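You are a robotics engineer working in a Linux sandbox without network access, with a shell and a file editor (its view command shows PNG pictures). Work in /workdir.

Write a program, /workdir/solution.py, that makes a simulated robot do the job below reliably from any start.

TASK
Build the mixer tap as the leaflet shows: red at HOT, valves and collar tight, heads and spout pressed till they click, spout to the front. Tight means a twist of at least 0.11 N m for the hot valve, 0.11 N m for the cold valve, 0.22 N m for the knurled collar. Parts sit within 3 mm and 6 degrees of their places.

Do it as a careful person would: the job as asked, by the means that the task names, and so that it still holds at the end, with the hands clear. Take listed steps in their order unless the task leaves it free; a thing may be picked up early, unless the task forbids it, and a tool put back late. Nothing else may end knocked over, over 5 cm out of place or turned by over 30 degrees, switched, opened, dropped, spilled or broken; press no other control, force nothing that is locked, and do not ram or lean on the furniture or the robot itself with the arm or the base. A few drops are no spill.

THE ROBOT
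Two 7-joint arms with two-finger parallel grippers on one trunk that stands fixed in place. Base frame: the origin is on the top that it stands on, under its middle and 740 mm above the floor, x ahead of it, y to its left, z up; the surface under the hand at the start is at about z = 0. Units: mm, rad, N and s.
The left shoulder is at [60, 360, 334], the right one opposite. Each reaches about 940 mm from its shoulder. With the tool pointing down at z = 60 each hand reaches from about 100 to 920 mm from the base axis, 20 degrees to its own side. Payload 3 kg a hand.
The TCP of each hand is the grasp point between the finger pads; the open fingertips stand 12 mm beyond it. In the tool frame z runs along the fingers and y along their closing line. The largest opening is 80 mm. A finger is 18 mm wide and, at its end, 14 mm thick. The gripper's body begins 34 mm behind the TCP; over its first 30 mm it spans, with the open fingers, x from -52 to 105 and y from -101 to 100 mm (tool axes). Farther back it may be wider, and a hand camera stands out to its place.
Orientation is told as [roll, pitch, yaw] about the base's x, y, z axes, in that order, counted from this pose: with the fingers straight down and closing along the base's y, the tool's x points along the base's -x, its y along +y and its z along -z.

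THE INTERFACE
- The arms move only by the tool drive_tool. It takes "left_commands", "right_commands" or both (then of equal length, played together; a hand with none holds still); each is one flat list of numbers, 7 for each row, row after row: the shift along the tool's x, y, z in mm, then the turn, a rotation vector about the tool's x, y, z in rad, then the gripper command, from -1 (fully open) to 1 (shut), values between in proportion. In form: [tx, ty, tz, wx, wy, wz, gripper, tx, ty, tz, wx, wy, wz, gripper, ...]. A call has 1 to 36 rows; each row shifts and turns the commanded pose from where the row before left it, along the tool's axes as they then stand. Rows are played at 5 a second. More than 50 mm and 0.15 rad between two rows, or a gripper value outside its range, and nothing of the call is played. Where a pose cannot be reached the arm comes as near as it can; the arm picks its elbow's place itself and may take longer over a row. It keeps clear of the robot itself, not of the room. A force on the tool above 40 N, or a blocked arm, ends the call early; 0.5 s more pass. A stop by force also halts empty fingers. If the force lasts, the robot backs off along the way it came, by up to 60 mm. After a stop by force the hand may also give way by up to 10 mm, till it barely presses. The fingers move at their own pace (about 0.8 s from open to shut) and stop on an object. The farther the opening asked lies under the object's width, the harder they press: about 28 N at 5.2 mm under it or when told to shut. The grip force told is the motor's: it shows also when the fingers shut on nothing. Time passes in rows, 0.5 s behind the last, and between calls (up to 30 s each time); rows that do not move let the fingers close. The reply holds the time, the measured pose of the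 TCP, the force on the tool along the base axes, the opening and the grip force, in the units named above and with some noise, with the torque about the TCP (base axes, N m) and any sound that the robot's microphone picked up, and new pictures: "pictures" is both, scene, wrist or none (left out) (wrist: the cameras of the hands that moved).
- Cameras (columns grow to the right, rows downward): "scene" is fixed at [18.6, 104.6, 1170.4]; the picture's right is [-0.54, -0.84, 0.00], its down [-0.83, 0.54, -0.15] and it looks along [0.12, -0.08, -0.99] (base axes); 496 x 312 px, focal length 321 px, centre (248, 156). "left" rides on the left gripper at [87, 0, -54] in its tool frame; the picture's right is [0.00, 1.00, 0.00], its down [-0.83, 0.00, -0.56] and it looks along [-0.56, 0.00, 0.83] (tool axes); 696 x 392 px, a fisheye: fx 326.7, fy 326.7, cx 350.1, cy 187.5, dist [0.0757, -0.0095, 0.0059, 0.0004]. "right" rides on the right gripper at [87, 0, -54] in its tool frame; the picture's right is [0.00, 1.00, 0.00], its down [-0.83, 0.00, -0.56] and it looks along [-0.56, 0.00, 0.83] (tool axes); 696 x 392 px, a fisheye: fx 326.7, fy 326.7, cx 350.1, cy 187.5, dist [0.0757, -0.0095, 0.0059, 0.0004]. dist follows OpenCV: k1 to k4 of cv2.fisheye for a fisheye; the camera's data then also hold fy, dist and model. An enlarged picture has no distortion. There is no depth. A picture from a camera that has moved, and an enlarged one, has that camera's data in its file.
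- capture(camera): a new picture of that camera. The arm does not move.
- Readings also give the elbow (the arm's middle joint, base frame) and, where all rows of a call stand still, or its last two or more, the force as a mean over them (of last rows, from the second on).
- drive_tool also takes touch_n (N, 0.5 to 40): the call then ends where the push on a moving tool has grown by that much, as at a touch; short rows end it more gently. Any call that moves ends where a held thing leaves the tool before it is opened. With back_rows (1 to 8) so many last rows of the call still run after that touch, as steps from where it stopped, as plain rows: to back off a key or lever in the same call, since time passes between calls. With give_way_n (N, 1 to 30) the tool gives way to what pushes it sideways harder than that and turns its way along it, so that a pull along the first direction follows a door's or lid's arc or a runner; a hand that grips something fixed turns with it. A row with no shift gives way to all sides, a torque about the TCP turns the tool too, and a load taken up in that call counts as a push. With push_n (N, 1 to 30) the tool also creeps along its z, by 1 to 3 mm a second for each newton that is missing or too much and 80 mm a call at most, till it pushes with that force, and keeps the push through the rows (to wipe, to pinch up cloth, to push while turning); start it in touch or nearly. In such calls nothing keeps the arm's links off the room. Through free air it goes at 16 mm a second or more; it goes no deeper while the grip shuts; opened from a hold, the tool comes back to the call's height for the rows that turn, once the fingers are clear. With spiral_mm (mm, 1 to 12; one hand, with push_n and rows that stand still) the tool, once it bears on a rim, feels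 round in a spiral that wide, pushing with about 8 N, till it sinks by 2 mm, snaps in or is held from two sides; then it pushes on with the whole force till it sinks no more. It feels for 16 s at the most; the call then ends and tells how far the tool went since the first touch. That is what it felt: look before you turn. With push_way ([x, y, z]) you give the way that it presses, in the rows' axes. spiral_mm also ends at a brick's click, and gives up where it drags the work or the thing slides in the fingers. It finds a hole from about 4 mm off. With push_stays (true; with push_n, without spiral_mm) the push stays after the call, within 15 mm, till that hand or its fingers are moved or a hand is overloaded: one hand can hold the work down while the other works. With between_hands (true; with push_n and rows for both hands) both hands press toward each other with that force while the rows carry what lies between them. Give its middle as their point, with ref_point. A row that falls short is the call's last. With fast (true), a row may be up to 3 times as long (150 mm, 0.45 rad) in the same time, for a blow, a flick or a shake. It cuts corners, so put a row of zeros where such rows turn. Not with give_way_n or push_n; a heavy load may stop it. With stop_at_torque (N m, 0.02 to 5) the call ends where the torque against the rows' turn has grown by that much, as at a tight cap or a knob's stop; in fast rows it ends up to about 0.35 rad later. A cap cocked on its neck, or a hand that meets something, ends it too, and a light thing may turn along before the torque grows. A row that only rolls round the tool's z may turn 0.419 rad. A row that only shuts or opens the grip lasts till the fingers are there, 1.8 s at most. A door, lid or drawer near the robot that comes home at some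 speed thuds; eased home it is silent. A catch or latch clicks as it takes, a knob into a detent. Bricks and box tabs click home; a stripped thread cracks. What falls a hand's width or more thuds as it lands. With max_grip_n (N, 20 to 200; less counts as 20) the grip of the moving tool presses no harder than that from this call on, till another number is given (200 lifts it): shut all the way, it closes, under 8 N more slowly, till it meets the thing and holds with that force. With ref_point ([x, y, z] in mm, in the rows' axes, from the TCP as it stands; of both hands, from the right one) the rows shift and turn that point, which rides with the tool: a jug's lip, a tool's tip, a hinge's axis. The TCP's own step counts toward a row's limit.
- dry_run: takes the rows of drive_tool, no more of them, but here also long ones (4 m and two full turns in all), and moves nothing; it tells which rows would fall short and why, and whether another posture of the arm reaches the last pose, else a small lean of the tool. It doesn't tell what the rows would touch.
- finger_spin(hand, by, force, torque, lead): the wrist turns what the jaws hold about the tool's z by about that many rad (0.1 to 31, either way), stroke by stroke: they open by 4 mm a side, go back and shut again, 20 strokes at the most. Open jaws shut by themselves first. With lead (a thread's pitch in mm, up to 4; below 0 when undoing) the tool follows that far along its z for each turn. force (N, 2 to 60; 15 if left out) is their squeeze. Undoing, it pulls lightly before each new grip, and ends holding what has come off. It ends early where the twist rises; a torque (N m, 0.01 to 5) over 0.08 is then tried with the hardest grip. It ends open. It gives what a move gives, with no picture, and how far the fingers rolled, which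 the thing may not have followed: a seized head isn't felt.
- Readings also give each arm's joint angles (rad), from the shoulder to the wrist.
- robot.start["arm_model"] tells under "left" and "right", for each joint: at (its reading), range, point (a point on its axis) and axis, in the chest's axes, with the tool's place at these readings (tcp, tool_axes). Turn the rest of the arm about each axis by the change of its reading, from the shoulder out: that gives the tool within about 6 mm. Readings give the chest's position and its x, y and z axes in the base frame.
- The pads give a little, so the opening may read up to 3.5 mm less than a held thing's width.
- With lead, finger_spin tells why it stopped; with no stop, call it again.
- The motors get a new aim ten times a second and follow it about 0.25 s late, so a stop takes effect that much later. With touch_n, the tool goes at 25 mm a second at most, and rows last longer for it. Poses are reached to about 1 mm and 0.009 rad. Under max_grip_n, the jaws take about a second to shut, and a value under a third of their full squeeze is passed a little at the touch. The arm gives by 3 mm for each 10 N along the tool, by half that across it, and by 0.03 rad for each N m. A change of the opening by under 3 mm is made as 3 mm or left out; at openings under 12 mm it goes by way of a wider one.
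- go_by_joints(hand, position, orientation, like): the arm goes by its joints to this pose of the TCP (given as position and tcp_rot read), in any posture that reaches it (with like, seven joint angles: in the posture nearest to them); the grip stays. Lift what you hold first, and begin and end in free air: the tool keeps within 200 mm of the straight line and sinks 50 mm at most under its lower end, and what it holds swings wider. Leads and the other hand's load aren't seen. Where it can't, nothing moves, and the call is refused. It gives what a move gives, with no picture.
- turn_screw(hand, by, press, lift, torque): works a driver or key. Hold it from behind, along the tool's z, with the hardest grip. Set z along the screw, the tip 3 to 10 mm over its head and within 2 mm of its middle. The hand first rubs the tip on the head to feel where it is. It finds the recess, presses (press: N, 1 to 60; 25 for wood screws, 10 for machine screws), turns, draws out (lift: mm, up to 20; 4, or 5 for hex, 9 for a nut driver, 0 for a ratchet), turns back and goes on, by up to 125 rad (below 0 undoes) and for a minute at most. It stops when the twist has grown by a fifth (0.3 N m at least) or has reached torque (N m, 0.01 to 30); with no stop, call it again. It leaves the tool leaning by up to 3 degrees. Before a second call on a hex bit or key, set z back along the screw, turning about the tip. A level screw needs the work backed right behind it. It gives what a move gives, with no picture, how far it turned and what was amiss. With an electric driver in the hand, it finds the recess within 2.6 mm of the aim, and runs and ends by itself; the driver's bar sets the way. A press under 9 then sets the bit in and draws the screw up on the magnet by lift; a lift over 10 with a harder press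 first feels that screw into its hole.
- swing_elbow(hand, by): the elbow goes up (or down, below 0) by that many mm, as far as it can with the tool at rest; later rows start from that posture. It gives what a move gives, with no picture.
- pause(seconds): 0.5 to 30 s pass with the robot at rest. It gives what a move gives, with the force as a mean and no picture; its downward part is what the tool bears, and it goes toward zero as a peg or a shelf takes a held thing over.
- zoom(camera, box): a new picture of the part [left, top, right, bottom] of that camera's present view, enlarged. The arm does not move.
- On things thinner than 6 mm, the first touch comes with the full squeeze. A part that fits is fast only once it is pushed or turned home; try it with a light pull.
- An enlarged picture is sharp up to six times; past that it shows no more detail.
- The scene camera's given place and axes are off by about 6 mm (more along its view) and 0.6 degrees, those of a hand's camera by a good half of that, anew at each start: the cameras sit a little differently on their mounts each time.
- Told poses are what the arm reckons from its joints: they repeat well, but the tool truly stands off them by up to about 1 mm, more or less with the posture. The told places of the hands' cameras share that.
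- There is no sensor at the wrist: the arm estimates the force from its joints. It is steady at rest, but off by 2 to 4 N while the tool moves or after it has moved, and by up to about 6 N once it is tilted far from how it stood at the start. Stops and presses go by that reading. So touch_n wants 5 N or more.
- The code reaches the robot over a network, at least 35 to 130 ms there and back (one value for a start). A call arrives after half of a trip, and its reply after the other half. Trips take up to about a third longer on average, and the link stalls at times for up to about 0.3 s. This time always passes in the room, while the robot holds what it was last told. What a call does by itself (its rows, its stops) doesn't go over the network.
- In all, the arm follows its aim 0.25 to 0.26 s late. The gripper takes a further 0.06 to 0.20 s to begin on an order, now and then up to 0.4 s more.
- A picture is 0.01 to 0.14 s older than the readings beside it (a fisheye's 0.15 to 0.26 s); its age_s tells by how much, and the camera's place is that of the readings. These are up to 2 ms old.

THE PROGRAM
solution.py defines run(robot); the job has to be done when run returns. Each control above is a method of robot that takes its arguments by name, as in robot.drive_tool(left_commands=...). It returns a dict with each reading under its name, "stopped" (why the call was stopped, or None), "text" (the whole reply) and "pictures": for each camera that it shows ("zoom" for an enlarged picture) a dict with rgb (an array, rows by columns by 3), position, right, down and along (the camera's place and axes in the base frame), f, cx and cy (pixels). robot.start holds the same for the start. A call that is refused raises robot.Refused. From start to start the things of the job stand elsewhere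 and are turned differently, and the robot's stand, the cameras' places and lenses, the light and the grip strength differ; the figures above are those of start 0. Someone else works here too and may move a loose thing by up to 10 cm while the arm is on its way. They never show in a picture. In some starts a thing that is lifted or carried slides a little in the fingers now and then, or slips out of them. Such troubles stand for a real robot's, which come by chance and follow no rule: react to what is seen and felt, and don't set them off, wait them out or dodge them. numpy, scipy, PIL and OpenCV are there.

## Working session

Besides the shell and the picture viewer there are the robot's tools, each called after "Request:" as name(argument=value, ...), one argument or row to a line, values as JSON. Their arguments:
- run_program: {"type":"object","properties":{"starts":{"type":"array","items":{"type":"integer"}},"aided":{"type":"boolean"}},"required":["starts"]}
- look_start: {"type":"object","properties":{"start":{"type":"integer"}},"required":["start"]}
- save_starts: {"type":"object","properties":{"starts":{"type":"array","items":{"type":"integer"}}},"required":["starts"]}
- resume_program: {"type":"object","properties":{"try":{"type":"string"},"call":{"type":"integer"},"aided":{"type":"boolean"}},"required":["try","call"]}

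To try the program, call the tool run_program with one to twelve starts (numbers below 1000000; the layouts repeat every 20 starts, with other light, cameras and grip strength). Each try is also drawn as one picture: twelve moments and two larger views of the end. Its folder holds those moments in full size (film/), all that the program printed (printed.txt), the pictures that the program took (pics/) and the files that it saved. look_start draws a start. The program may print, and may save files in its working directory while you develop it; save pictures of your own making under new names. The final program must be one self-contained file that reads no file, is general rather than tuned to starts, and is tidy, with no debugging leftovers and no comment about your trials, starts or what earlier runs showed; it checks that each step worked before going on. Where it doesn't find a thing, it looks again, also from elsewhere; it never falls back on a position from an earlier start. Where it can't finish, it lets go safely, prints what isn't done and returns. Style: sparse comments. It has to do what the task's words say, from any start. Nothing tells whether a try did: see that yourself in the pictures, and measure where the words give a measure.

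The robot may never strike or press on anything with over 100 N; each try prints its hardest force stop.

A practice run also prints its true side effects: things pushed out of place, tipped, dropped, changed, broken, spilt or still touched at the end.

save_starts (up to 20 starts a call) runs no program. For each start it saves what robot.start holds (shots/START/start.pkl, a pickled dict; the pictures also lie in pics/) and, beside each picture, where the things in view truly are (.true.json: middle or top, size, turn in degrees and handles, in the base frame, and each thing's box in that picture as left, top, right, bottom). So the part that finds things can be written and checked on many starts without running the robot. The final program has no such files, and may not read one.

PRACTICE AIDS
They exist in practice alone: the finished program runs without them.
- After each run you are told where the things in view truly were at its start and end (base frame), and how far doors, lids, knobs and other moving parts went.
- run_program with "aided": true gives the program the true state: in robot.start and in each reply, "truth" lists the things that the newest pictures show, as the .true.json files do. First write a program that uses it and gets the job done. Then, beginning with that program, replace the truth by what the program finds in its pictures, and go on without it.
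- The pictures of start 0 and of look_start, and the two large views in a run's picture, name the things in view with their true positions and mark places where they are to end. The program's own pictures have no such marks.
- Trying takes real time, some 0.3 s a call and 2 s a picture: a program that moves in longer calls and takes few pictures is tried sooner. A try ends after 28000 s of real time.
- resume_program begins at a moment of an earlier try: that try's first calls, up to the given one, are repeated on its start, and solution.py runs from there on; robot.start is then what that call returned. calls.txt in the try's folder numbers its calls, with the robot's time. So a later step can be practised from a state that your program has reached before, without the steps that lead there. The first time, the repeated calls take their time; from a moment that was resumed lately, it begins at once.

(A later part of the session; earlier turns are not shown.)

View /workdir/tmp/scenes0.png

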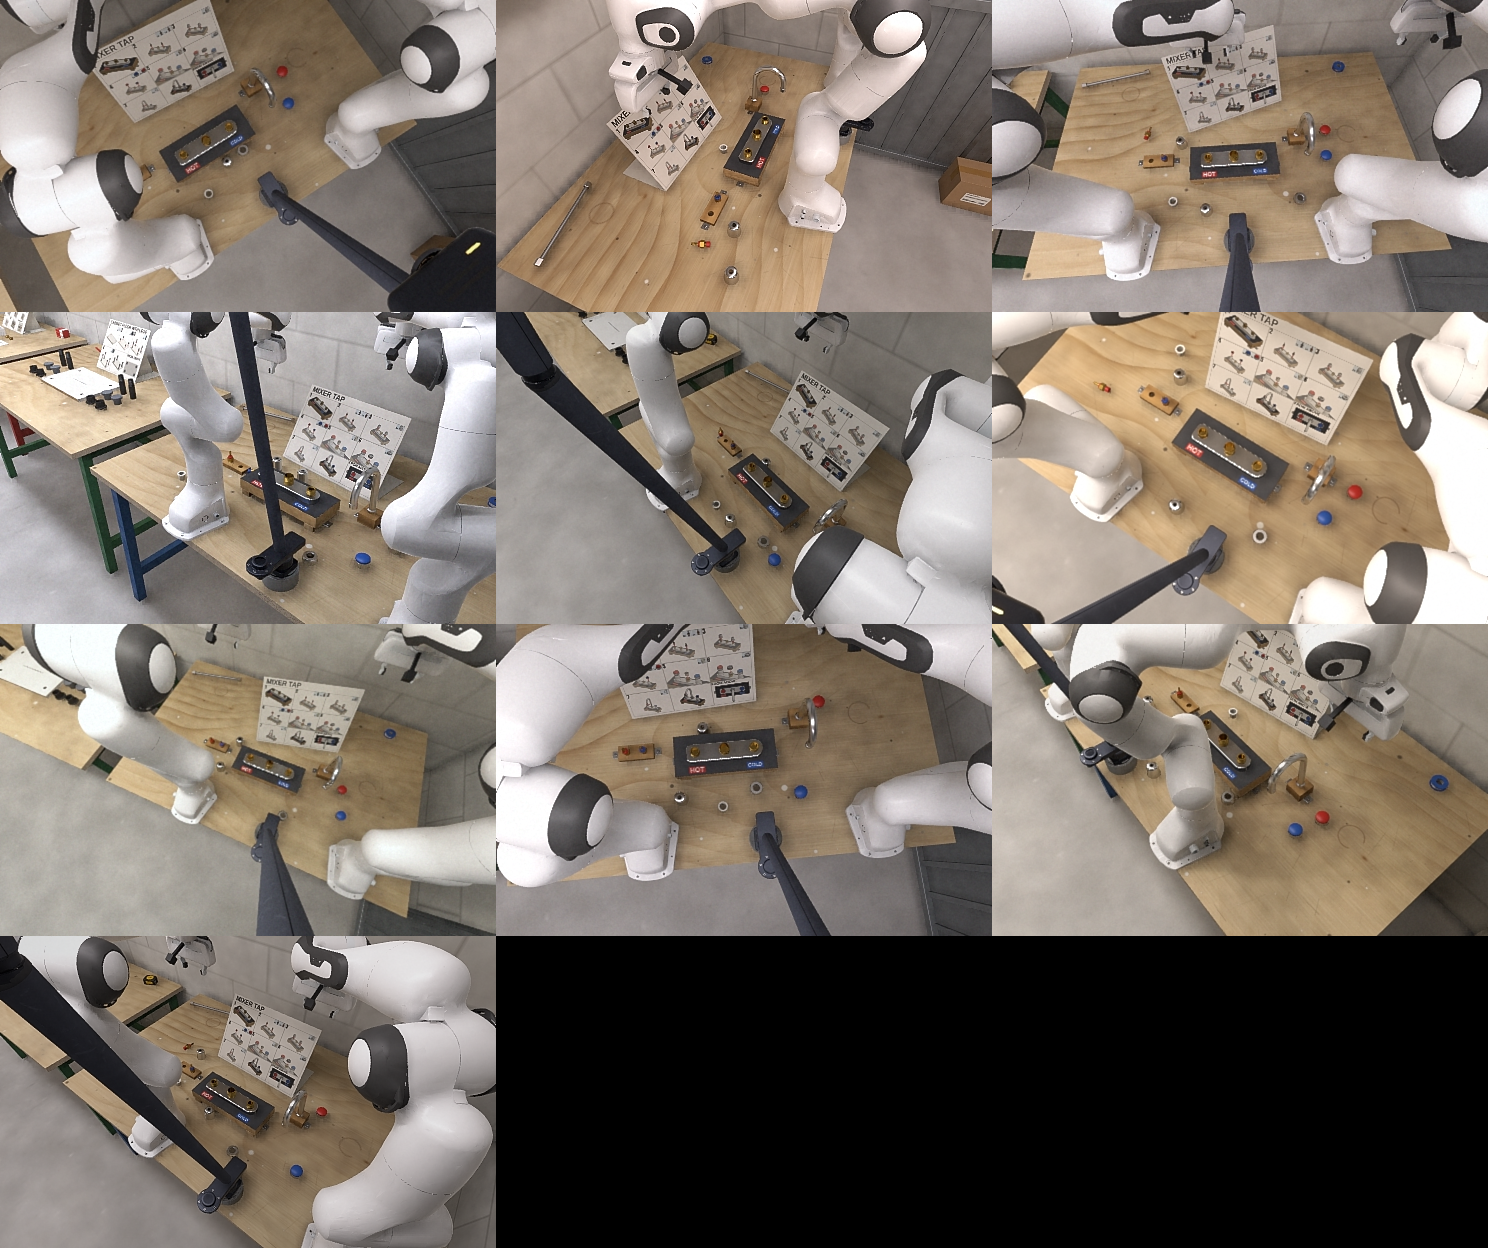

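View /workdir/tmp/scenes1.png

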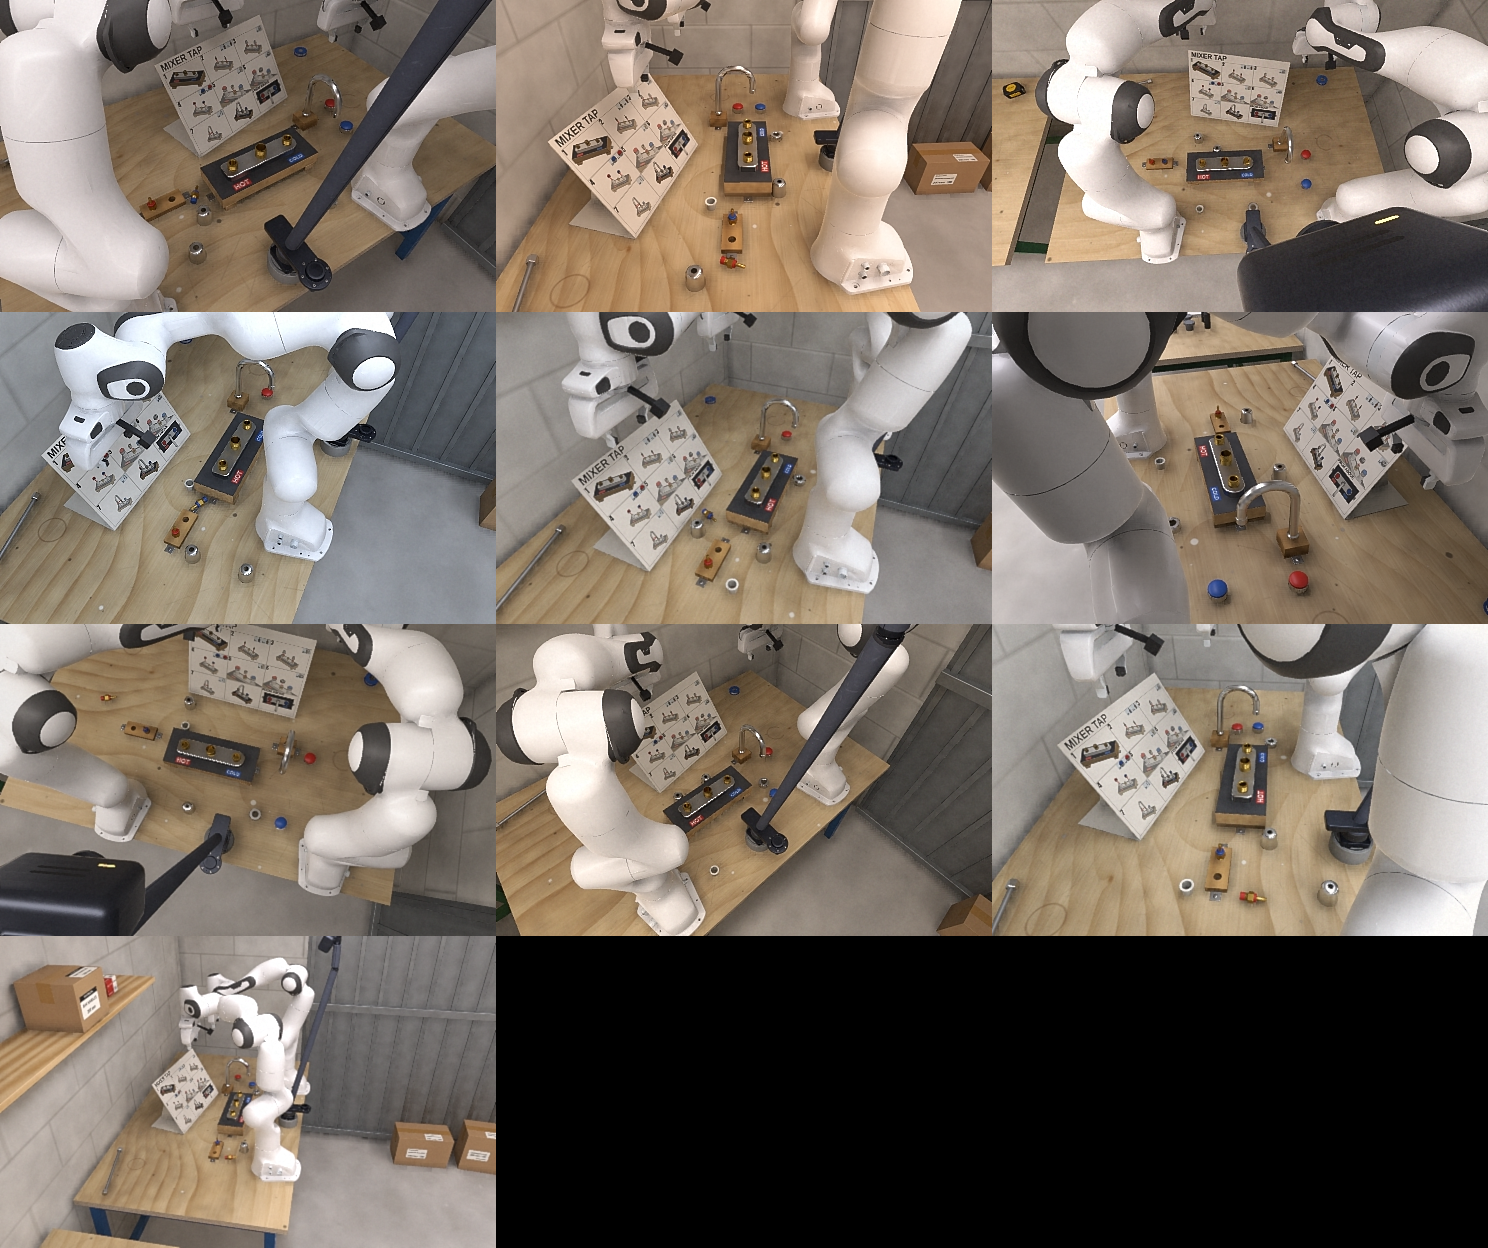

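```bash
cd /workdir; python3 -c "
import json,pickle,cv2,scipy,numpy,PIL
print(cv2.__version__,scipy.__version__,numpy.__version__,PIL.__version__)
T={}
for i in range(20):
    d=json.load(open(f'shots/{i}/pics/000_scene.true.json'))
    for t in d['things']: T.setdefault(t['name'],[]).append((i,t))
for n,l in T.items():
    print(n)
    for i,t in l: print('  ',i,t.get('centre'),t['size'],t['yaw'],t['tilt'],t['foot_top_z'],{k:v for k,v in t.items() if k not in('name','centre','size','yaw','tilt','foot_top_z','box')})
for i in range(20):
    d=pickle.load(open(f'shots/{i}/start.pkl','rb'))
    p=d['pictures']['scene']
    print(i,d['left_position'],d['right_position'],p['position'],p['along'],p['f'],d['pictures']['left']['f'],d['chest position'])
"; python3 -c "help('modules')" 2>/dev/null | tail -80
```

```text
4.12.0 1.16.1 2.3.5 12.3.0
valve shroud
   0 [186.0, 77.0, 22.0] [41.0, 39.0, 43.0] -69.0 0 [0.0, 43.0] {}
   1 [223.0, 540.0, 22.0] [41.0, 39.0, 43.0] -171.0 0 [0.0, 43.0] {}
   1 [175.0, 674.0, 22.0] [41.0, 39.0, 43.0] 5.0 0 [0.0, 43.0] {}
   2 [112.0, 108.0, 22.0] [41.0, 39.0, 43.0] 117.0 0 [0.0, 43.0] {}
   2 [384.0, 203.0, 22.0] [41.0, 39.0, 43.0] -145.0 0 [0.0, 43.0] {}
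   3 [416.0, 249.0, 22.0] [41.0, 39.0, 43.0] -103.0 0 [0.0, 43.0] {}
   3 [420.0, 374.0, 22.0] [41.0, 39.0, 43.0] 26.0 0 [0.0, 43.0] {}
   4 [95.0, 95.0, 22.0] [41.0, 39.0, 43.0] 105.0 0 [0.0, 43.0] {}
   4 [366.0, 206.0, 22.0] [41.0, 39.0, 43.0] -32.0 0 [0.0, 43.0] {}
   5 [68.0, 150.0, 22.0] [41.0, 39.0, 43.0] -160.0 0 [0.0, 43.0] {}
   5 [412.0, 377.0, 22.0] [41.0, 39.0, 43.0] -7.0 0 [0.0, 43.0] {}
   6 [375.0, 291.0, 22.0] [41.0, 39.0, 43.0] -36.0 0 [0.0, 43.0] {}
   6 [210.0, 319.0, 22.0] [41.0, 39.0, 43.0] 98.0 0 [0.0, 43.0] {}
   7 [371.0, 166.0, 22.0] [41.0, 39.0, 43.0] 5.0 0 [0.0, 43.0] {}
   7 [149.0, 253.0, 22.0] [41.0, 39.0, 43.0] -2.0 0 [0.0, 43.0] {}
   8 [206.0, 161.0, 22.0] [41.0, 39.0, 43.0] 167.0 0 [0.0, 43.0] {}
   8 [60.0, -102.0, 22.0] [41.0, 39.0, 43.0] 144.0 0 [0.0, 43.0] {}
   9 [420.0, 509.0, 22.0] [41.0, 39.0, 43.0] 150.0 0 [0.0, 43.0] {}
   9 [188.0, 248.0, 22.0] [41.0, 39.0, 43.0] 68.0 0 [0.0, 43.0] {}
   10 [220.0, 111.0, 22.0] [41.0, 39.0, 43.0] 141.0 0 [0.0, 43.0] {}
   10 [135.0, 174.0, 22.0] [41.0, 39.0, 43.0] 104.0 0 [0.0, 43.0] {}
   11 [391.0, 424.0, 22.0] [41.0, 39.0, 43.0] -35.0 0 [0.0, 43.0] {}
   11 [188.0, 137.0, 22.0] [41.0, 39.0, 43.0] 74.0 0 [0.0, 43.0] {}
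   12 [430.0, 220.0, 22.0] [41.0, 39.0, 43.0] -117.0 0 [0.0, 43.0] {}
   12 [364.0, 133.0, 22.0] [41.0, 39.0, 43.0] 157.0 0 [0.0, 43.0] {}
   13 [245.0, 552.0, 22.0] [41.0, 39.0, 43.0] -76.0 0 [0.0, 43.0] {}
   13 [87.0, 543.0, 22.0] [41.0, 39.0, 43.0] 107.0 0 [0.0, 43.0] {}
   14 [401.0, 421.0, 22.0] [41.0, 39.0, 43.0] 81.0 0 [0.0, 43.0] {}
   14 [197.0, 425.0, 22.0] [41.0, 39.0, 43.0] -98.0 0 [0.0, 43.0] {}
   15 [427.0, 92.0, 22.0] [41.0, 39.0, 43.0] -115.0 0 [0.0, 43.0] {}
   15 [411.0, 399.0, 22.0] [41.0, 39.0, 43.0] -109.0 0 [0.0, 43.0] {}
   16 [80.0, 134.0, 22.0] [41.0, 39.0, 43.0] -34.0 0 [0.0, 43.0] {}
   16 [464.0, 243.0, 22.0] [41.0, 39.0, 43.0] 94.0 0 [0.0, 43.0] {}
   17 [321.0, -5.0, 22.0] [41.0, 39.0, 43.0] -171.0 0 [0.0, 43.0] {}
   17 [320.0, 128.0, 22.0] [41.0, 39.0, 43.0] 175.0 0 [0.0, 43.0] {}
   18 [200.0, -1.0, 22.0] [41.0, 39.0, 43.0] -100.0 0 [0.0, 43.0] {}
   18 [69.0, 141.0, 22.0] [41.0, 39.0, 43.0] -74.0 0 [0.0, 43.0] {}
   19 [185.0, 260.0, 22.0] [41.0, 39.0, 43.0] 35.0 0 [0.0, 43.0] {}
   19 [167.0, -41.0, 22.0] [41.0, 39.0, 43.0] -151.0 0 [0.0, 43.0] {}
spout bush
   0 [124.0, 192.0, 13.0] [31.0, 31.0, 25.0] 69.0 0 [0.0, 25.0] {}
   1 [394.0, 243.0, 13.0] [31.0, 31.0, 25.0] -30.0 0 [0.0, 25.0] {}
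   2 [148.0, 224.0, 13.0] [31.0, 31.0, 25.0] -162.0 0 [0.0, 25.0] {}
   3 [125.0, 577.0, 13.0] [31.0, 31.0, 25.0] -53.0 0 [0.0, 25.0] {}
   4 [92.0, 179.0, 13.0] [31.0, 31.0, 25.0] -63.0 0 [0.0, 25.0] {}
   5 [490.0, 432.0, 13.0] [31.0, 31.0, 25.0] -74.0 0 [0.0, 25.0] {}
   6 [211.0, 563.0, 13.0] [31.0, 31.0, 25.0] 146.0 0 [0.0, 25.0] {}
   7 [110.0, 122.0, 13.0] [31.0, 31.0, 25.0] -8.0 0 [0.0, 25.0] {}
   8 [415.0, -68.0, 13.0] [31.0, 31.0, 25.0] -124.0 0 [0.0, 25.0] {}
   9 [230.0, 472.0, 13.0] [31.0, 31.0, 25.0] -71.0 0 [0.0, 25.0] {}
   11 [374.0, 196.0, 13.0] [31.0, 31.0, 25.0] -87.0 0 [0.0, 25.0] {}
   12 [104.0, 209.0, 13.0] [31.0, 31.0, 25.0] -149.0 0 [0.0, 25.0] {}
   13 [363.0, 349.0, 13.0] [31.0, 31.0, 25.0] 179.0 0 [0.0, 25.0] {}
   14 [236.0, 546.0, 13.0] [31.0, 31.0, 25.0] -168.0 0 [0.0, 25.0] {}
   15 [100.0, 218.0, 13.0] [31.0, 31.0, 25.0] 76.0 0 [0.0, 25.0] {}
   16 [370.0, 232.0, 13.0] [31.0, 31.0, 25.0] -101.0 0 [0.0, 25.0] {}
   17 [8.0, 195.0, 13.0] [31.0, 31.0, 25.0] 42.0 0 [0.0, 25.0] {}
   18 [378.0, 151.0, 13.0] [31.0, 31.0, 25.0] 1.0 0 [0.0, 25.0] {}
   19 [115.0, 176.0, 13.0] [31.0, 31.0, 25.0] 140.0 0 [0.0, 25.0] {}
hot valve
   0 [384.0, 489.0, 11.0] [25.0, 22.0, 58.0] -19.0 90 [0.0, 22.0] {}
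   1 [299.0, 621.0, 11.0] [25.0, 22.0, 58.0] 109.0 90 [0.0, 22.0] {}
   2 [442.0, 341.0, 11.0] [25.0, 22.0, 58.0] 73.0 90 [0.0, 22.0] {}
   3 [315.0, 518.0, 33.0] [25.0, 22.0, 58.0] -90.0 0 [4.0, 62.0] {}
   4 [333.0, 481.0, 11.0] [25.0, 22.0, 58.0] 149.0 99 [-4.0, 26.0] {}
   5 [254.0, 569.0, 11.0] [25.0, 22.0, 58.0] -175.0 90 [0.0, 22.0] {}
   6 [315.0, 418.0, 33.0] [25.0, 22.0, 58.0] -90.0 0 [4.0, 62.0] {}
   7 [315.0, 418.0, 33.0] [25.0, 22.0, 58.0] -90.0 0 [4.0, 62.0] {}
   8 [315.0, 118.0, 33.0] [25.0, 22.0, 58.0] -90.0 0 [4.0, 62.0] {}
   9 [432.0, 603.0, 11.0] [25.0, 22.0, 58.0] 81.0 90 [0.0, 22.0] {}
   10 [315.0, 218.0, 33.0] [25.0, 22.0, 58.0] -90.0 0 [4.0, 62.0] {}
   11 [311.0, 382.0, 11.0] [25.0, 22.0, 58.0] -110.0 90 [-5.0, 27.0] {}
   12 [315.0, 418.0, 33.0] [25.0, 22.0, 58.0] -90.0 0 [4.0, 62.0] {}
   13 [315.0, 518.0, 33.0] [25.0, 22.0, 58.0] -90.0 0 [4.0, 62.0] {}
   14 [315.0, 518.0, 33.0] [25.0, 22.0, 58.0] -90.0 0 [4.0, 62.0] {}
   15 [315.0, 418.0, 33.0] [25.0, 22.0, 58.0] -90.0 0 [4.0, 62.0] {}
   16 [413.0, 551.0, 11.0] [25.0, 22.0, 58.0] 21.0 90 [0.0, 22.0] {}
   17 [265.0, 368.0, 33.0] [25.0, 22.0, 58.0] -90.0 0 [4.0, 62.0] {}
   18 [232.0, 161.0, 11.0] [25.0, 22.0, 58.0] -95.0 90 [0.0, 22.0] {}
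   19 [233.0, 332.0, 11.0] [25.0, 22.0, 58.0] -76.0 90 [0.0, 22.0] {}
hot tap head
   0 [366.0, -278.0, 16.0] [42.0, 42.0, 32.0] 123.0 0 [0.0, 33.0] {}
   1 [369.0, -164.0, 16.0] [42.0, 42.0, 32.0] -91.0 0 [0.0, 33.0] {}
   2 [400.0, -371.0, 16.0] [42.0, 42.0, 32.0] -119.0 0 [0.0, 33.0] {}
   3 [311.0, -173.0, 16.0] [42.0, 42.0, 32.0] -98.0 0 [0.0, 33.0] {}
   4 [296.0, -206.0, 16.0] [42.0, 42.0, 32.0] -81.0 0 [0.0, 33.0] {}
   5 [381.0, -260.0, 16.0] [42.0, 42.0, 32.0] -114.0 0 [0.0, 33.0] {}
   6 [326.0, -248.0, 16.0] [42.0, 42.0, 32.0] -87.0 0 [0.0, 33.0] {}
   7 [431.0, -225.0, 16.0] [42.0, 42.0, 32.0] -89.0 0 [0.0, 33.0] {}
   8 [358.0, -571.0, 16.0] [42.0, 42.0, 32.0] -51.0 0 [0.0, 33.0] {}
   9 [454.0, -111.0, 16.0] [42.0, 42.0, 32.0] 149.0 0 [0.0, 33.0] {}
   10 [395.0, -475.0, 16.0] [42.0, 42.0, 32.0] -170.0 0 [0.0, 33.0] {}
   11 [310.0, -333.0, 16.0] [42.0, 42.0, 32.0] -98.0 0 [0.0, 33.0] {}
   12 [324.0, -260.0, 16.0] [42.0, 42.0, 32.0] -81.0 0 [0.0, 33.0] {}
   13 [299.0, -127.0, 16.0] [42.0, 42.0, 32.0] -62.0 0 [0.0, 33.0] {}
   14 [304.0, -143.0, 16.0] [42.0, 42.0, 32.0] -105.0 0 [0.0, 33.0] {}
   15 [356.0, -255.0, 16.0] [42.0, 42.0, 32.0] -62.0 0 [0.0, 33.0] {}
   16 [358.0, -241.0, 16.0] [42.0, 42.0, 32.0] -118.0 0 [0.0, 33.0] {}
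   17 [267.0, -295.0, 16.0] [42.0, 42.0, 32.0] -71.0 0 [0.0, 33.0] {}
   18 [326.0, -527.0, 16.0] [42.0, 42.0, 32.0] -71.0 0 [0.0, 33.0] {}
   19 [347.0, -390.0, 16.0] [42.0, 42.0, 32.0] -51.0 0 [0.0, 33.0] {}
cold valve
   0 [315.0, 363.0, 33.0] [25.0, 22.0, 58.0] -90.0 0 [4.0, 62.0] {}
   1 [315.0, 463.0, 33.0] [25.0, 22.0, 58.0] -90.0 0 [4.0, 62.0] {}
   2 [315.0, 263.0, 33.0] [25.0, 22.0, 58.0] -90.0 0 [4.0, 62.0] {}
   3 [329.0, 398.0, 12.0] [25.0, 22.0, 58.0] 39.0 99 [-5.0, 28.0] {}
   4 [315.0, 363.0, 33.0] [25.0, 22.0, 58.0] -90.0 0 [4.0, 62.0] {}
   5 [315.0, 363.0, 33.0] [25.0, 22.0, 58.0] -90.0 0 [4.0, 62.0] {}
   6 [315.0, 363.0, 33.0] [25.0, 22.0, 58.0] -90.0 0 [4.0, 62.0] {}
   7 [315.0, 363.0, 33.0] [25.0, 22.0, 58.0] -90.0 0 [4.0, 62.0] {}
   8 [306.0, -29.0, 11.0] [25.0, 22.0, 58.0] 95.0 98 [-4.0, 26.0] {}
   9 [315.0, 463.0, 33.0] [25.0, 22.0, 58.0] -90.0 0 [4.0, 62.0] {}
   10 [300.0, 100.0, 11.0] [25.0, 22.0, 58.0] 53.0 90 [-5.0, 27.0] {}
   11 [315.0, 263.0, 33.0] [25.0, 22.0, 58.0] -90.0 0 [4.0, 62.0] {}
   12 [315.0, 363.0, 33.0] [25.0, 22.0, 58.0] -90.0 0 [4.0, 62.0] {}
   13 [307.0, 397.0, 11.0] [25.0, 22.0, 58.0] 156.0 90 [0.0, 22.0] {}
   14 [395.0, 359.0, 11.0] [25.0, 22.0, 58.0] -113.0 90 [0.0, 22.0] {}
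   15 [333.0, 289.0, 11.0] [25.0, 22.0, 58.0] 23.0 93 [-1.0, 23.0] {}
   16 [315.0, 363.0, 33.0] [25.0, 22.0, 58.0] -90.0 0 [4.0, 62.0] {}
   17 [265.0, 313.0, 33.0] [25.0, 22.0, 58.0] -90.0 0 [4.0, 62.0] {}
   18 [315.0, 63.0, 33.0] [25.0, 22.0, 58.0] -90.0 0 [4.0, 62.0] {}
   19 [315.0, 263.0, 33.0] [25.0, 22.0, 58.0] -90.0 0 [4.0, 62.0] {}
cold tap head
   0 [250.0, -230.0, 16.0] [42.0, 42.0, 32.0] 176.0 0 [0.0, 33.0] {}
   2 [289.0, -351.0, 16.0] [42.0, 42.0, 32.0] -76.0 0 [0.0, 33.0] {}
   3 [195.0, -134.0, 16.0] [42.0, 42.0, 32.0] 166.0 0 [0.0, 33.0] {}
   4 [121.0, -114.0, 16.0] [42.0, 42.0, 32.0] 153.0 0 [0.0, 33.0] {}
   5 [268.0, -223.0, 16.0] [42.0, 42.0, 32.0] -55.0 0 [0.0, 33.0] {}
   6 [206.0, -273.0, 16.0] [42.0, 42.0, 32.0] -114.0 0 [0.0, 33.0] {}
   7 [134.0, -128.0, 16.0] [42.0, 42.0, 32.0] -127.0 0 [0.0, 33.0] {}
   8 [267.0, -551.0, 16.0] [42.0, 42.0, 32.0] -105.0 0 [0.0, 33.0] {}
   9 [182.0, -153.0, 16.0] [42.0, 42.0, 32.0] -88.0 0 [0.0, 33.0] {}
   10 [279.0, -442.0, 16.0] [42.0, 42.0, 32.0] -69.0 0 [0.0, 33.0] {}
   11 [222.0, -330.0, 16.0] [42.0, 42.0, 32.0] -120.0 0 [0.0, 33.0] {}
   12 [188.0, -241.0, 16.0] [42.0, 42.0, 32.0] -117.0 0 [0.0, 33.0] {}
   13 [143.0, -13.0, 16.0] [42.0, 42.0, 32.0] 12.0 0 [0.0, 33.0] {}
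   14 [149.0, -135.0, 16.0] [42.0, 42.0, 32.0] -72.0 0 [0.0, 33.0] {}
   15 [182.0, -235.0, 16.0] [42.0, 42.0, 32.0] -80.0 0 [0.0, 33.0] {}
   16 [105.0, -190.0, 16.0] [42.0, 42.0, 32.0] -130.0 0 [0.0, 33.0] {}
   17 [92.0, -167.0, 16.0] [42.0, 42.0, 32.0] -67.0 0 [0.0, 33.0] {}
   18 [249.0, -539.0, 16.0] [42.0, 42.0, 32.0] -105.0 0 [0.0, 33.0] {}
   19 [246.0, -321.0, 16.0] [42.0, 42.0, 32.0] -58.0 0 [0.0, 33.0] {}
knurled collar
   0 [193.0, 6.0, 10.0] [44.0, 41.0, 20.0] -77.0 0 [0.0, 20.0] {}
   1 [95.0, 51.0, 10.0] [44.0, 41.0, 20.0] -73.0 0 [0.0, 20.0] {}
   2 [131.0, -226.0, 10.0] [44.0, 41.0, 20.0] -77.0 0 [0.0, 20.0] {}
   3 [108.0, -18.0, 10.0] [44.0, 41.0, 20.0] -129.0 0 [0.0, 20.0] {}
   4 [137.0, -42.0, 10.0] [44.0, 41.0, 20.0] -76.0 0 [0.0, 20.0] {}
   5 [125.0, -97.0, 10.0] [44.0, 41.0, 20.0] -106.0 0 [0.0, 20.0] {}
   6 [105.0, -38.0, 10.0] [44.0, 41.0, 20.0] -125.0 0 [0.0, 20.0] {}
   7 [161.0, 11.0, 10.0] [44.0, 41.0, 20.0] -90.0 0 [0.0, 20.0] {}
   8 [185.0, -334.0, 10.0] [44.0, 41.0, 20.0] -56.0 0 [0.0, 20.0] {}
   9 [114.0, 73.0, 10.0] [44.0, 41.0, 20.0] -117.0 0 [0.0, 20.0] {}
   10 [85.0, -204.0, 10.0] [44.0, 41.0, 20.0] -58.0 0 [0.0, 20.0] {}
   11 [174.0, -141.0, 10.0] [44.0, 41.0, 20.0] -93.0 0 [0.0, 20.0] {}
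   12 [101.0, -9.0, 10.0] [44.0, 41.0, 20.0] -122.0 0 [0.0, 20.0] {}
   13 [172.0, 59.0, 10.0] [44.0, 41.0, 20.0] -106.0 0 [0.0, 20.0] {}
   14 [187.0, 96.0, 10.0] [44.0, 41.0, 20.0] -81.0 0 [0.0, 20.0] {}
   15 [108.0, -24.0, 10.0] [44.0, 41.0, 20.0] -123.0 0 [0.0, 20.0] {}
   16 [114.0, -97.0, 10.0] [44.0, 41.0, 20.0] -105.0 0 [0.0, 20.0] {}
   17 [163.0, -175.0, 10.0] [44.0, 41.0, 20.0] -90.0 0 [0.0, 20.0] {}
   18 [200.0, -450.0, 10.0] [44.0, 41.0, 20.0] -61.0 0 [0.0, 20.0] {}
   19 [208.0, -252.0, 10.0] [44.0, 41.0, 20.0] -87.0 0 [0.0, 20.0] {}
swan neck spout
   0 [317.0, -150.0, 115.0] [28.0, 146.0, 225.0] -90.0 2 [-1.0, 230.0] {}
   1 [317.0, -50.0, 115.0] [28.0, 146.0, 225.0] -90.0 2 [-1.0, 230.0] {}
   2 [317.0, -250.0, 115.0] [28.0, 146.0, 225.0] -90.0 2 [-1.0, 230.0] {}
   3 [317.0, -50.0, 115.0] [28.0, 146.0, 225.0] -90.0 2 [-1.0, 230.0] {}
   4 [317.0, -150.0, 115.0] [28.0, 146.0, 225.0] -90.0 2 [-1.0, 230.0] {}
   5 [317.0, -150.0, 115.0] [28.0, 146.0, 225.0] -90.0 2 [-1.0, 230.0] {}
   6 [317.0, -150.0, 115.0] [28.0, 146.0, 225.0] -90.0 2 [-1.0, 230.0] {}
   7 [317.0, -150.0, 115.0] [28.0, 146.0, 225.0] -90.0 2 [-1.0, 230.0] {}
   8 [317.0, -450.0, 115.0] [28.0, 146.0, 225.0] -90.0 2 [-1.0, 230.0] {}
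   9 [317.0, -50.0, 115.0] [28.0, 146.0, 225.0] -90.0 2 [-1.0, 230.0] {}
   10 [317.0, -350.0, 115.0] [28.0, 146.0, 225.0] -90.0 2 [-1.0, 230.0] {}
   11 [317.0, -250.0, 115.0] [28.0, 146.0, 225.0] -90.0 2 [-1.0, 230.0] {}
   12 [317.0, -150.0, 115.0] [28.0, 146.0, 225.0] -90.0 2 [-1.0, 230.0] {}
   13 [317.0, -50.0, 115.0] [28.0, 146.0, 225.0] -90.0 2 [-1.0, 230.0] {}
   14 [317.0, -50.0, 115.0] [28.0, 146.0, 225.0] -90.0 2 [-1.0, 230.0] {}
   15 [317.0, -150.0, 115.0] [28.0, 146.0, 225.0] -90.0 2 [-1.0, 230.0] {}
   16 [317.0, -150.0, 115.0] [28.0, 146.0, 225.0] -90.0 2 [-1.0, 230.0] {}
   17 [267.0, -200.0, 115.0] [28.0, 146.0, 225.0] -90.0 2 [-1.0, 230.0] {}
   18 [317.0, -450.0, 115.0] [28.0, 146.0, 225.0] -90.0 2 [-1.0, 230.0] {}
   19 [317.0, -250.0, 115.0] [28.0, 146.0, 225.0] -90.0 2 [-1.0, 230.0] {}
leaflet
   0 [578.0, 74.0, 133.0] [420.0, 193.0, 265.0] -93.0 0 [0.0, 265.0] {}
   1 [588.0, 275.0, 133.0] [420.0, 193.0, 265.0] -93.0 0 [0.0, 265.0] {}
   2 [594.0, 8.0, 133.0] [420.0, 193.0, 265.0] -71.0 0 [0.0, 265.0] {}
   3 [578.0, 194.0, 133.0] [420.0, 193.0, 265.0] -94.0 0 [0.0, 265.0] {}
   4 [608.0, 133.0, 133.0] [420.0, 193.0, 265.0] -91.0 0 [0.0, 265.0] {}
   5 [544.0, 96.0, 133.0] [420.0, 193.0, 265.0] -85.0 0 [0.0, 265.0] {}
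   6 [566.0, 40.0, 133.0] [420.0, 193.0, 265.0] -76.0 0 [0.0, 265.0] {}
   7 [543.0, 196.0, 133.0] [420.0, 193.0, 265.0] -86.0 0 [0.0, 265.0] {}
   8 [609.0, -101.0, 133.0] [420.0, 193.0, 265.0] -78.0 0 [0.0, 265.0] {}
   9 [559.0, 233.0, 133.0] [420.0, 193.0, 265.0] -91.0 0 [0.0, 265.0] {}
   10 [565.0, -156.0, 133.0] [420.0, 193.0, 265.0] -76.0 0 [0.0, 265.0] {}
   11 [589.0, 78.0, 133.0] [420.0, 193.0, 265.0] -105.0 0 [0.0, 265.0] {}
   12 [614.0, 35.0, 133.0] [420.0, 193.0, 265.0] -102.0 0 [0.0, 265.0] {}
   13 [573.0, 358.0, 133.0] [420.0, 193.0, 265.0] -93.0 0 [0.0, 265.0] {}
   14 [546.0, 373.0, 133.0] [420.0, 193.0, 265.0] -91.0 0 [0.0, 265.0] {}
   15 [622.0, 111.0, 133.0] [420.0, 193.0, 265.0] -87.0 0 [0.0, 265.0] {}
   16 [605.0, 54.0, 133.0] [420.0, 193.0, 265.0] -91.0 0 [0.0, 265.0] {}
   17 [534.0, -19.0, 133.0] [420.0, 193.0, 265.0] -79.0 0 [0.0, 265.0] {}
   18 [570.0, -207.0, 133.0] [420.0, 193.0, 265.0] -104.0 0 [0.0, 265.0] {}
   19 [562.0, -32.0, 133.0] [420.0, 193.0, 265.0] -101.0 0 [0.0, 265.0] {}
thread tape reel
   0 [740.0, -410.0, 8.0] [54.0, 54.0, 16.0] -90.0 0 [0.0, 16.0] {}
   5 [740.0, -410.0, 8.0] [54.0, 54.0, 16.0] -90.0 0 [0.0, 16.0] {}
   7 [740.0, -410.0, 8.0] [54.0, 54.0, 16.0] -90.0 0 [0.0, 16.0] {}
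   11 [740.0, -510.0, 8.0] [54.0, 54.0, 16.0] -90.0 0 [0.0, 16.0] {}
   15 [740.0, -410.0, 8.0] [54.0, 54.0, 16.0] -90.0 0 [0.0, 16.0] {}
   16 [740.0, -410.0, 8.0] [54.0, 54.0, 16.0] -90.0 0 [0.0, 16.0] {}
   17 [690.0, -460.0, 8.0] [54.0, 54.0, 16.0] -90.0 0 [0.0, 16.0] {}
   19 [740.0, -510.0, 8.0] [54.0, 54.0, 16.0] -90.0 0 [0.0, 16.0] {}
0 [655.4, 210.8, 390.2] [531.1, -388.3, 366.4] [  18.6  104.6 1170.4] [ 0.1242 -0.0801 -0.989 ] 321.3 326.7 [0.0, 0.1, 334.0]
1 [460.2, 457.3, 391.8] [602.7, -10.6, 389.1] [ 25.2 947.5 866.4] [ 0.249  -0.6129 -0.7499] 302.2 326.7 [0.1, -0.1, 334.2]
2 [482.1, 50.1, 361.8] [448.8, -527.0, 400.2] [-97.4  -4.2 885.4] [ 0.4174 -0.0277 -0.9083] 249.9 326.7 [-0.2, 0.1, 333.9]
3 [459.2, 490.3, 359.5] [592.0, 27.6, 424.2] [-661.  -529.7  873.4] [ 0.6084  0.5948 -0.5253] 428.6 326.7 [-0.0, -0.1, 334.1]
4 [631.3, 275.0, 426.2] [469.4, -281.5, 429.5] [-151.  -301.8  980.2] [ 0.3715  0.4555 -0.8091] 288.7 326.7 [-0.1, -0.0, 334.2]
5 [474.5, 273.3, 388.3] [554.6, -225.5, 328.1] [  -8.7 -116.7 1136.3] [ 0.2336  0.1507 -0.9606] 397.4 326.7 [0.0, -0.0, 334.0]
6 [541.5, 413.2, 387.2] [614.5, -198.8, 393.6] [-106.    23.4  882.3] [ 0.3408  0.1478 -0.9284] 196.1 326.7 [-0.0, 0.0, 334.2]
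7 [514.8, 197.7, 388.9] [497.0, -222.8, 323.0] [ -21.2   80.3 1092.1] [ 0.1917 -0.018  -0.9813] 343.9 326.7 [-0.1, -0.0, 334.0]
8 [483.6, -41.7, 418.4] [365.4, -566.5, 430.5] [-212.4 -916.3 1137.9] [ 0.3619  0.4523 -0.8151] 428.6 326.7 [0.2, -0.0, 333.8]
9 [460.5, 504.0, 423.3] [537.1, 24.4, 394.4] [-197.8 -236.9  889.1] [ 0.5117  0.3714 -0.7747] 266.9 326.7 [0.0, 0.0, 333.9]
10 [549.6, -107.1, 336.4] [347.9, -421.0, 324.3] [-269.6  277.7  799.3] [ 0.5765 -0.3604 -0.7333] 346.8 326.7 [0.1, 0.2, 334.0]
11 [528.2, 114.9, 324.3] [499.6, -321.3, 330.8] [291.1 861.4 663.4] [ 0.0026 -0.8027 -0.5964] 345.8 326.7 [-0.1, 0.0, 334.1]
12 [665.6, 201.3, 392.1] [533.4, -248.2, 379.2] [-100.1   63.3 1037.8] [ 0.392  -0.017  -0.9198] 250.4 326.7 [0.1, -0.0, 333.9]
13 [394.0, 544.1, 392.6] [561.7, 96.2, 322.3] [-110.5  977.1 1097. ] [ 0.2446 -0.5538 -0.7959] 428.6 326.7 [-0.1, -0.1, 334.0]
14 [485.6, 495.2, 379.4] [480.7, 65.6, 430.1] [ 51.7 912.8 739.1] [ 0.2966 -0.7081 -0.6408] 314.1 326.7 [-0.1, -0.0, 334.1]
15 [571.0, 121.4, 429.8] [523.0, -266.8, 330.0] [ 113.3 -677.6  740.6] [ 0.1831  0.734  -0.654 ] 387.2 326.7 [0.1, 0.1, 333.9]
16 [549.8, 172.4, 364.9] [636.7, -268.0, 321.0] [ -71.1 -105.1 1168.8] [ 0.2494  0.0624 -0.9664] 335.7 326.7 [0.2, 0.1, 333.9]
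17 [553.0, 76.4, 330.4] [475.5, -422.1, 338.4] [-298.   326.9  992.8] [ 0.44   -0.3798 -0.8137] 293.8 326.7 [0.1, -0.1, 334.0]
18 [519.5, -32.4, 412.2] [390.2, -410.0, 383.0] [231.  565.1 677.3] [ 0.0734 -0.7705 -0.6331] 338.4 326.7 [-0.0, 0.1, 333.9]
19 [485.0, 7.7, 427.7] [485.8, -445.7, 346.0] [-129.1 1835.7 1338.8] [ 0.1489 -0.8358 -0.5285] 428.6 326.7 [0.0, -0.0, 334.0]
__future__          _string             fileinput           resource
__hello__           _strptime           fnmatch             rlcompleter
__phello__          _struct             fractions           robot_link
_abc                _suggestions        fsspec              runpy
_aix_support        _symtable           ftplib              sched
_android_support    _sysconfig          functools           scipy
_apple_support      _sysconfigdata__linux_x86_64-linux-gnu gc                  secrets
_ast                _testbuffer         genericpath         select
_asyncio            _testcapi           getopt              selectors
_bisect             _testclinic         getpass             shelve
_blake2             _testclinic_limited gettext             shlex
_bz2                _testexternalinspection glfw                shutil
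_codecs             _testimportmultiple glob                signal
_codecs_cn          _testinternalcapi   graphlib            site
_codecs_hk          _testlimitedcapi    grp                 smtplib
_codecs_iso2022     _testmultiphase     gzip                socket
_codecs_jp          _testsinglephase    hashlib             socketserver
_codecs_kr          _thread             heapq               sqlite3
_codecs_tw          _threading_local    hmac                sre_compile
_collections        _tokenize           html                sre_constants
_collections_abc    _tracemalloc        http                sre_parse
_colorize           _typing             idlelib             ssl
_compat_pickle      _uuid               imaplib             stat
_compression        _warnings           importlib           statistics
_contextvars        _weakref            importlib_resources string
_csv                _weakrefset         inspect             stringprep
_ctypes             _xxtestfuzz         io                  struct
_ctypes_test        _zoneinfo           ipaddress           subprocess
_curses             abc                 itertools           symtable
_curses_panel       absl                json                sys
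_datetime           antigravity         keyword             sysconfig
_dbm                argparse            linecache           syslog
_decimal            array               locale              tabnanny
_elementtree        ast                 logging             tarfile
_functools          asyncio             lzma                tempfile
_gdbm               atexit              mailbox             termios
_hashlib            base64              marshal             test
_heapq              bdb                 math                textwrap
_imp                binascii            mimetypes           this
_interpchannels     bisect              mmap                threading
_interpqueues       builtins            modulefinder        time
_interpreters       bz2                 mujoco              timeit
_io                 cProfile            multiprocessing     tkinter
_ios_support        calendar            netrc               token
_json               cmath               ntpath              tokenize
_locale             cmd                 nturl2path          tomllib
_lsprof             code                numbers             trace
_lzma               codecs              numpy               traceback
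_markupbase         codeop              opcode              tracemalloc
_md5                collections         operator            tty
_multibytecodec     colorsys            optparse            turtle
_multiprocessing    compileall          os                  turtledemo
_opcode             concurrent          pathlib             types
_opcode_metadata    configparser        pdb                 typing
_operator           contextlib          pickle              typing_extensions
_osx_support        contextvars         pickletools         unicodedata
_pickle             copy                pkgutil             unittest
_posixshmem         copyreg             platform            urllib
_posixsubprocess    csv                 plistlib            uuid
_py_abc             ctypes              poplib              venv
_pydatetime         curses              posix               warnings
_pydecimal          cv2                 posixpath           wave
_pyio               dataclasses         pprint              weakref
_pylong             datetime            profile             webbrowser
_pyrepl             dbm                 pstats              wsgiref
_queue              decimal             pty                 xml
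_random             difflib             pwd                 xmlrpc
_sha1               dis                 py_compile          xxlimited
_sha2               doctest             pyclbr              xxlimited_35
_sha3               email               pydoc               xxsubtype
_signal             encodings           pydoc_data          zipapp
_sitebuiltins       ensurepip           pyexpat             zipfile
_socket             enum                queue               zipimport
_sqlite3            errno               quopri              zipp
_sre                etils               random              zlib
_ssl                faulthandler        re                  zoneinfo

Enter any module name to get more help.  Or, type "modules spam" to search
for modules whose name or summary contain the string "spam".
```

```bash
cd /workdir; mkdir -p dev; cat > dev/base.py <<'EOF'
import numpy as np, cv2, pickle, json
from scipy.spatial.transform import Rotation as Rot
R0 = np.diag([-1., 1., -1.])
def rpy(r, p, y): return Rot.from_euler('xyz', [r, p, y]).as_matrix() @ R0
def to_rpy(R): return Rot.from_matrix(R @ R0).as_euler('xyz')
class Arm:
    def __init__(s, robot, side):
        s.r, s.side = robot, side
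        s.last = robot.start
        s.g = -1.0
        s.sync()
    def sync(s):
        s.p = np.array(s.last[s.side + '_position']); s.R = rpy(*s.last[s.side + '_tcp_rot'])
    def rows(s, p, R, step=45, turn=0.14):
        p = np.array(p, float)
        rv = Rot.from_matrix(s.R.T @ R).as_rotvec()
        n = max(1, int(np.ceil(max(np.linalg.norm(p - s.p) / step, np.linalg.norm(rv) / turn))))
        out = []; Rc = s.R
        for i in range(n):
            out.append([*(Rc.T @ (p - s.p) / n), *(rv / n), s.g])
            Rc = Rc @ Rot.from_rotvec(rv / n).as_matrix()
        return out
    def drive(s, rows, **kw):
        s.last = s.r.drive_tool(**{s.side + '_commands': [float(v) for r in rows for v in r]}, **kw)
        s.sync()
        if s.last['stopped']: print('STOP', s.last['stopped'])
        return s.last
    def go(s, p, R=None, step=45, **kw):
        R = s.R if R is None else R
        rows = s.rows(p, R, step)
        while len(rows) > 36:
            s.drive(rows[:36]); rows = s.rows(p, R, step)
        return s.drive(rows, **kw)
    def grip(s, w, **kw):
        s.g = 1 - w / 40
        return s.drive([[0] * 6 + [s.g]], **kw)
    def say(s, tag=''):
        l = s.last; k = s.side + '_'
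        print(tag, 't', l['time_s'], *[f"{n} {l[k+n]}" for n in ('position', 'tcp_rot', 'contact_force', 'torque', 'grip_width', 'finger_force', 'joint angles')], 'stop', l['stopped'])
def project(pic, P):
    d = np.asarray(P, float) - pic['position']
    x, y, z = d @ pic['right'], d @ pic['down'], d @ pic['along']
    if pic.get('model') == 'fisheye':
        r = np.hypot(x, y) + 1e-12; t = np.arctan2(r, z); k = pic['dist']
        td = t * (1 + k[0] * t**2 + k[1] * t**4 + k[2] * t**6 + k[3] * t**8)
        return np.stack([pic['cx'] + pic['f'] * td * x / r, pic['cy'] + pic['fy'] * td * y / r], -1)
    return np.stack([pic['cx'] + pic['f'] * x / z, pic['cy'] + pic['f'] * y / z], -1)
EOF
cat dev/base.py > solution.py; cat >> solution.py <<'EOF'
def run(robot):
    z = robot.zoom(camera='scene', box=[190, 45, 305, 130])
    print(z['text']); print({k: (v.shape if k == 'rgb' else v) for k, v in z['pictures']['zoom'].items()})
    L = Arm(robot, 'left'); Rr = Arm(robot, 'right')
    r = L.go([450, 200, 400], rpy(0, 0, 0)); print(r['text']); print(r.keys())
    L.go([420, 70, 300], rpy(0, -0.55, -0.2)); L.say()
    r = robot.capture(camera='left'); print(r['text'])
    for box in ([150, 40, 550, 340], [150, 40, 290, 140], [280, 40, 420, 140], [410, 40, 550, 140], [150, 130, 290, 230], [280, 130, 420, 230], [410, 130, 550, 230], [150, 220, 290, 320], [280, 220, 420, 320], [410, 220, 550, 320]):
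        z = robot.zoom(camera='left', box=box)
        print({k: (v.shape if k == 'rgb' else v) for k, v in z['pictures']['zoom'].items()})
    print(z['text'])
    L.go([260, 100, 200], rpy(0, 0, 0)); L.say()
    robot.capture(camera='left')
    L.go([300, 390, 150], rpy(0, 0, 0)); L.say()
    robot.capture(camera='left')
EOF
```

```text
(no output)
```

Request:
run_program(
  starts=[12],
  aided=true,
)

```text
start 12: the program ran to its end; ended at 9 s after 18 calls; force stops 0; side effects: none; picture: runs/002_start12/film.png
truly, at the start (base frame, mm): valve shroud middle [430.0, 220.0, 22.0], turned -117.0 degrees; valve shroud middle [364.0, 133.0, 22.0], turned 157.0 degrees; spout bush middle [104.0, 209.0, 13.0], turned -149.0 degrees; hot valve middle [315.0, 418.0, 33.0], turned -90.0 degrees; hot tap head middle [324.0, -260.0, 16.0], turned -81.0 degrees; cold valve middle [315.0, 363.0, 33.0], turned -90.0 degrees; cold tap head middle [188.0, -241.0, 16.0], turned -117.0 degrees; knurled collar middle [101.0, -9.0, 10.0], turned -122.0 degrees; swan neck spout middle [317.0, -150.0, 115.0], turned -90.0 degrees; leaflet middle [614.0, 35.0, 133.0], turned -102.0 degrees
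truly, at the end (base frame, mm): valve shroud middle [430.0, 220.0, 22.0], turned -117.0 degrees; valve shroud middle [364.0, 133.0, 22.0], turned 157.0 degrees; spout bush middle [104.0, 209.0, 13.0], turned -149.0 degrees; hot valve middle [315.0, 418.0, 33.0], turned -90.0 degrees; hot tap head middle [324.0, -260.0, 16.0], turned -81.0 degrees; cold valve middle [315.0, 363.0, 33.0], turned -90.0 degrees; cold tap head middle [188.0, -241.0, 16.0], turned -117.0 degrees; knurled collar middle [101.0, -9.0, 10.0], turned -122.0 degrees; swan neck spout middle [317.0, -150.0, 115.0], turned -90.0 degrees; leaflet middle [614.0, 35.0, 133.0], turned -102.0 degrees
-0.0822,  0.9111]), 'along': array([ 0.8927, -0.1821, -0.4122]), 'f': 1518.4, 'cx': 348.5, 'cy': 825.4, 'age_s': 0.207, 'rgb': (696, 696, 3)}
{'position': array([319.6,  91.2, 300. ]), 'right': array([ 1.996e-01,  9.799e-01, -2.000e-04]), 'down': array([ 0.404 , -0.0821,  0.9111]), 'along': array([ 0.8927, -0.182 , -0.4122]), 'f': 1296.0, 'cx': -241.0, 'cy': 789.1, 'age_s': 0.217, 'rgb': (696, 696, 3)}
{'position': array([319.6,  91.2, 300. ]), 'right': array([ 1.996e-01,  9.799e-01, -2.000e-04]), 'down': array([ 0.4041, -0.0821,  0.9111]), 'along': array([ 0.8927, -0.182 , -0.4123]), 'f': 1390.9, 'cx': 953.7, 'cy': 383.9, 'age_s': 0.193, 'rgb': (696, 696, 3)}
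{'position': array([319.6,  91.2, 300. ]), 'right': array([ 1.996e-01,  9.799e-01, -2.000e-04]), 'down': array([ 0.4041, -0.0821,  0.9111]), 'along': array([ 0.8926, -0.182 , -0.4123]), 'f': 1591.2, 'cx': 348.2, 'cy': 385.6, 'age_s': 0.202, 'rgb': (696, 696, 3)}
{'position': array([319.6,  91.2, 300. ]), 'right': array([ 1.995e-01,  9.799e-01, -2.000e-04]), 'down': array([ 0.4041, -0.0821,  0.9111]), 'along': array([ 0.8926, -0.1819, -0.4123]), 'f': 1392.1, 'cx': -257.7, 'cy': 384.0, 'age_s': 0.212, 'rgb': (696, 696, 3)}
{'position': array([319.6,  91.2, 300. ]), 'right': array([ 1.995e-01,  9.799e-01, -2.000e-04]), 'down': array([ 0.4041, -0.0821,  0.9111]), 'along': array([ 0.8926, -0.1819, -0.4124]), 'f': 1315.7, 'cx': 940.4, 'cy': -29.5, 'age_s': 0.221, 'rgb': (696, 696, 3)}
{'position': array([319.6,  91.2, 300. ]), 'right': array([ 1.995e-01,  9.799e-01, -2.000e-04]), 'down': array([ 0.4041, -0.0821,  0.9111]), 'along': array([ 0.8927, -0.1819, -0.4123]), 'f': 1534.8, 'cx': 348.2, 'cy': -57.7, 'age_s': 0.197, 'rgb': (696, 696, 3)}
{'position': array([319.6,  91.2, 300. ]), 'right': array([ 1.995e-01,  9.799e-01, -1.000e-04]), 'down': array([ 0.4041, -0.0822,  0.9111]), 'along': array([ 0.8927, -0.1819, -0.4124]), 'f': 1316.9, 'cx': -244.3, 'cy': -29.9, 'age_s': 0.197, 'rgb': (696, 696, 3)}
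4.03 times; it has an f, cx and cy of its own
 t 6.4 position [259.7, 100.5, 200.4] tcp_rot [0.0, -0.005, -0.004] contact_force [1.4, -1.5, -0.7] torque [0.25, 0.12, 0.08] grip_width 80.0 finger_force 0.1 joint angles [0.571, -0.492, 0.407, 2.915, 0.288, 0.702, 0.709] stop None
 t 8.9 position [279.6, 239.5, 176.3] tcp_rot [0.004, 0.007, 0.0] contact_force [-0.1, -0.1, -1.1] torque [0.01, -0.02, 0.01] grip_width 80.0 finger_force 0.0 joint angles [-0.494, -1.723, 1.367, 3.033, 1.379, 1.749, -0.386] stop None
```

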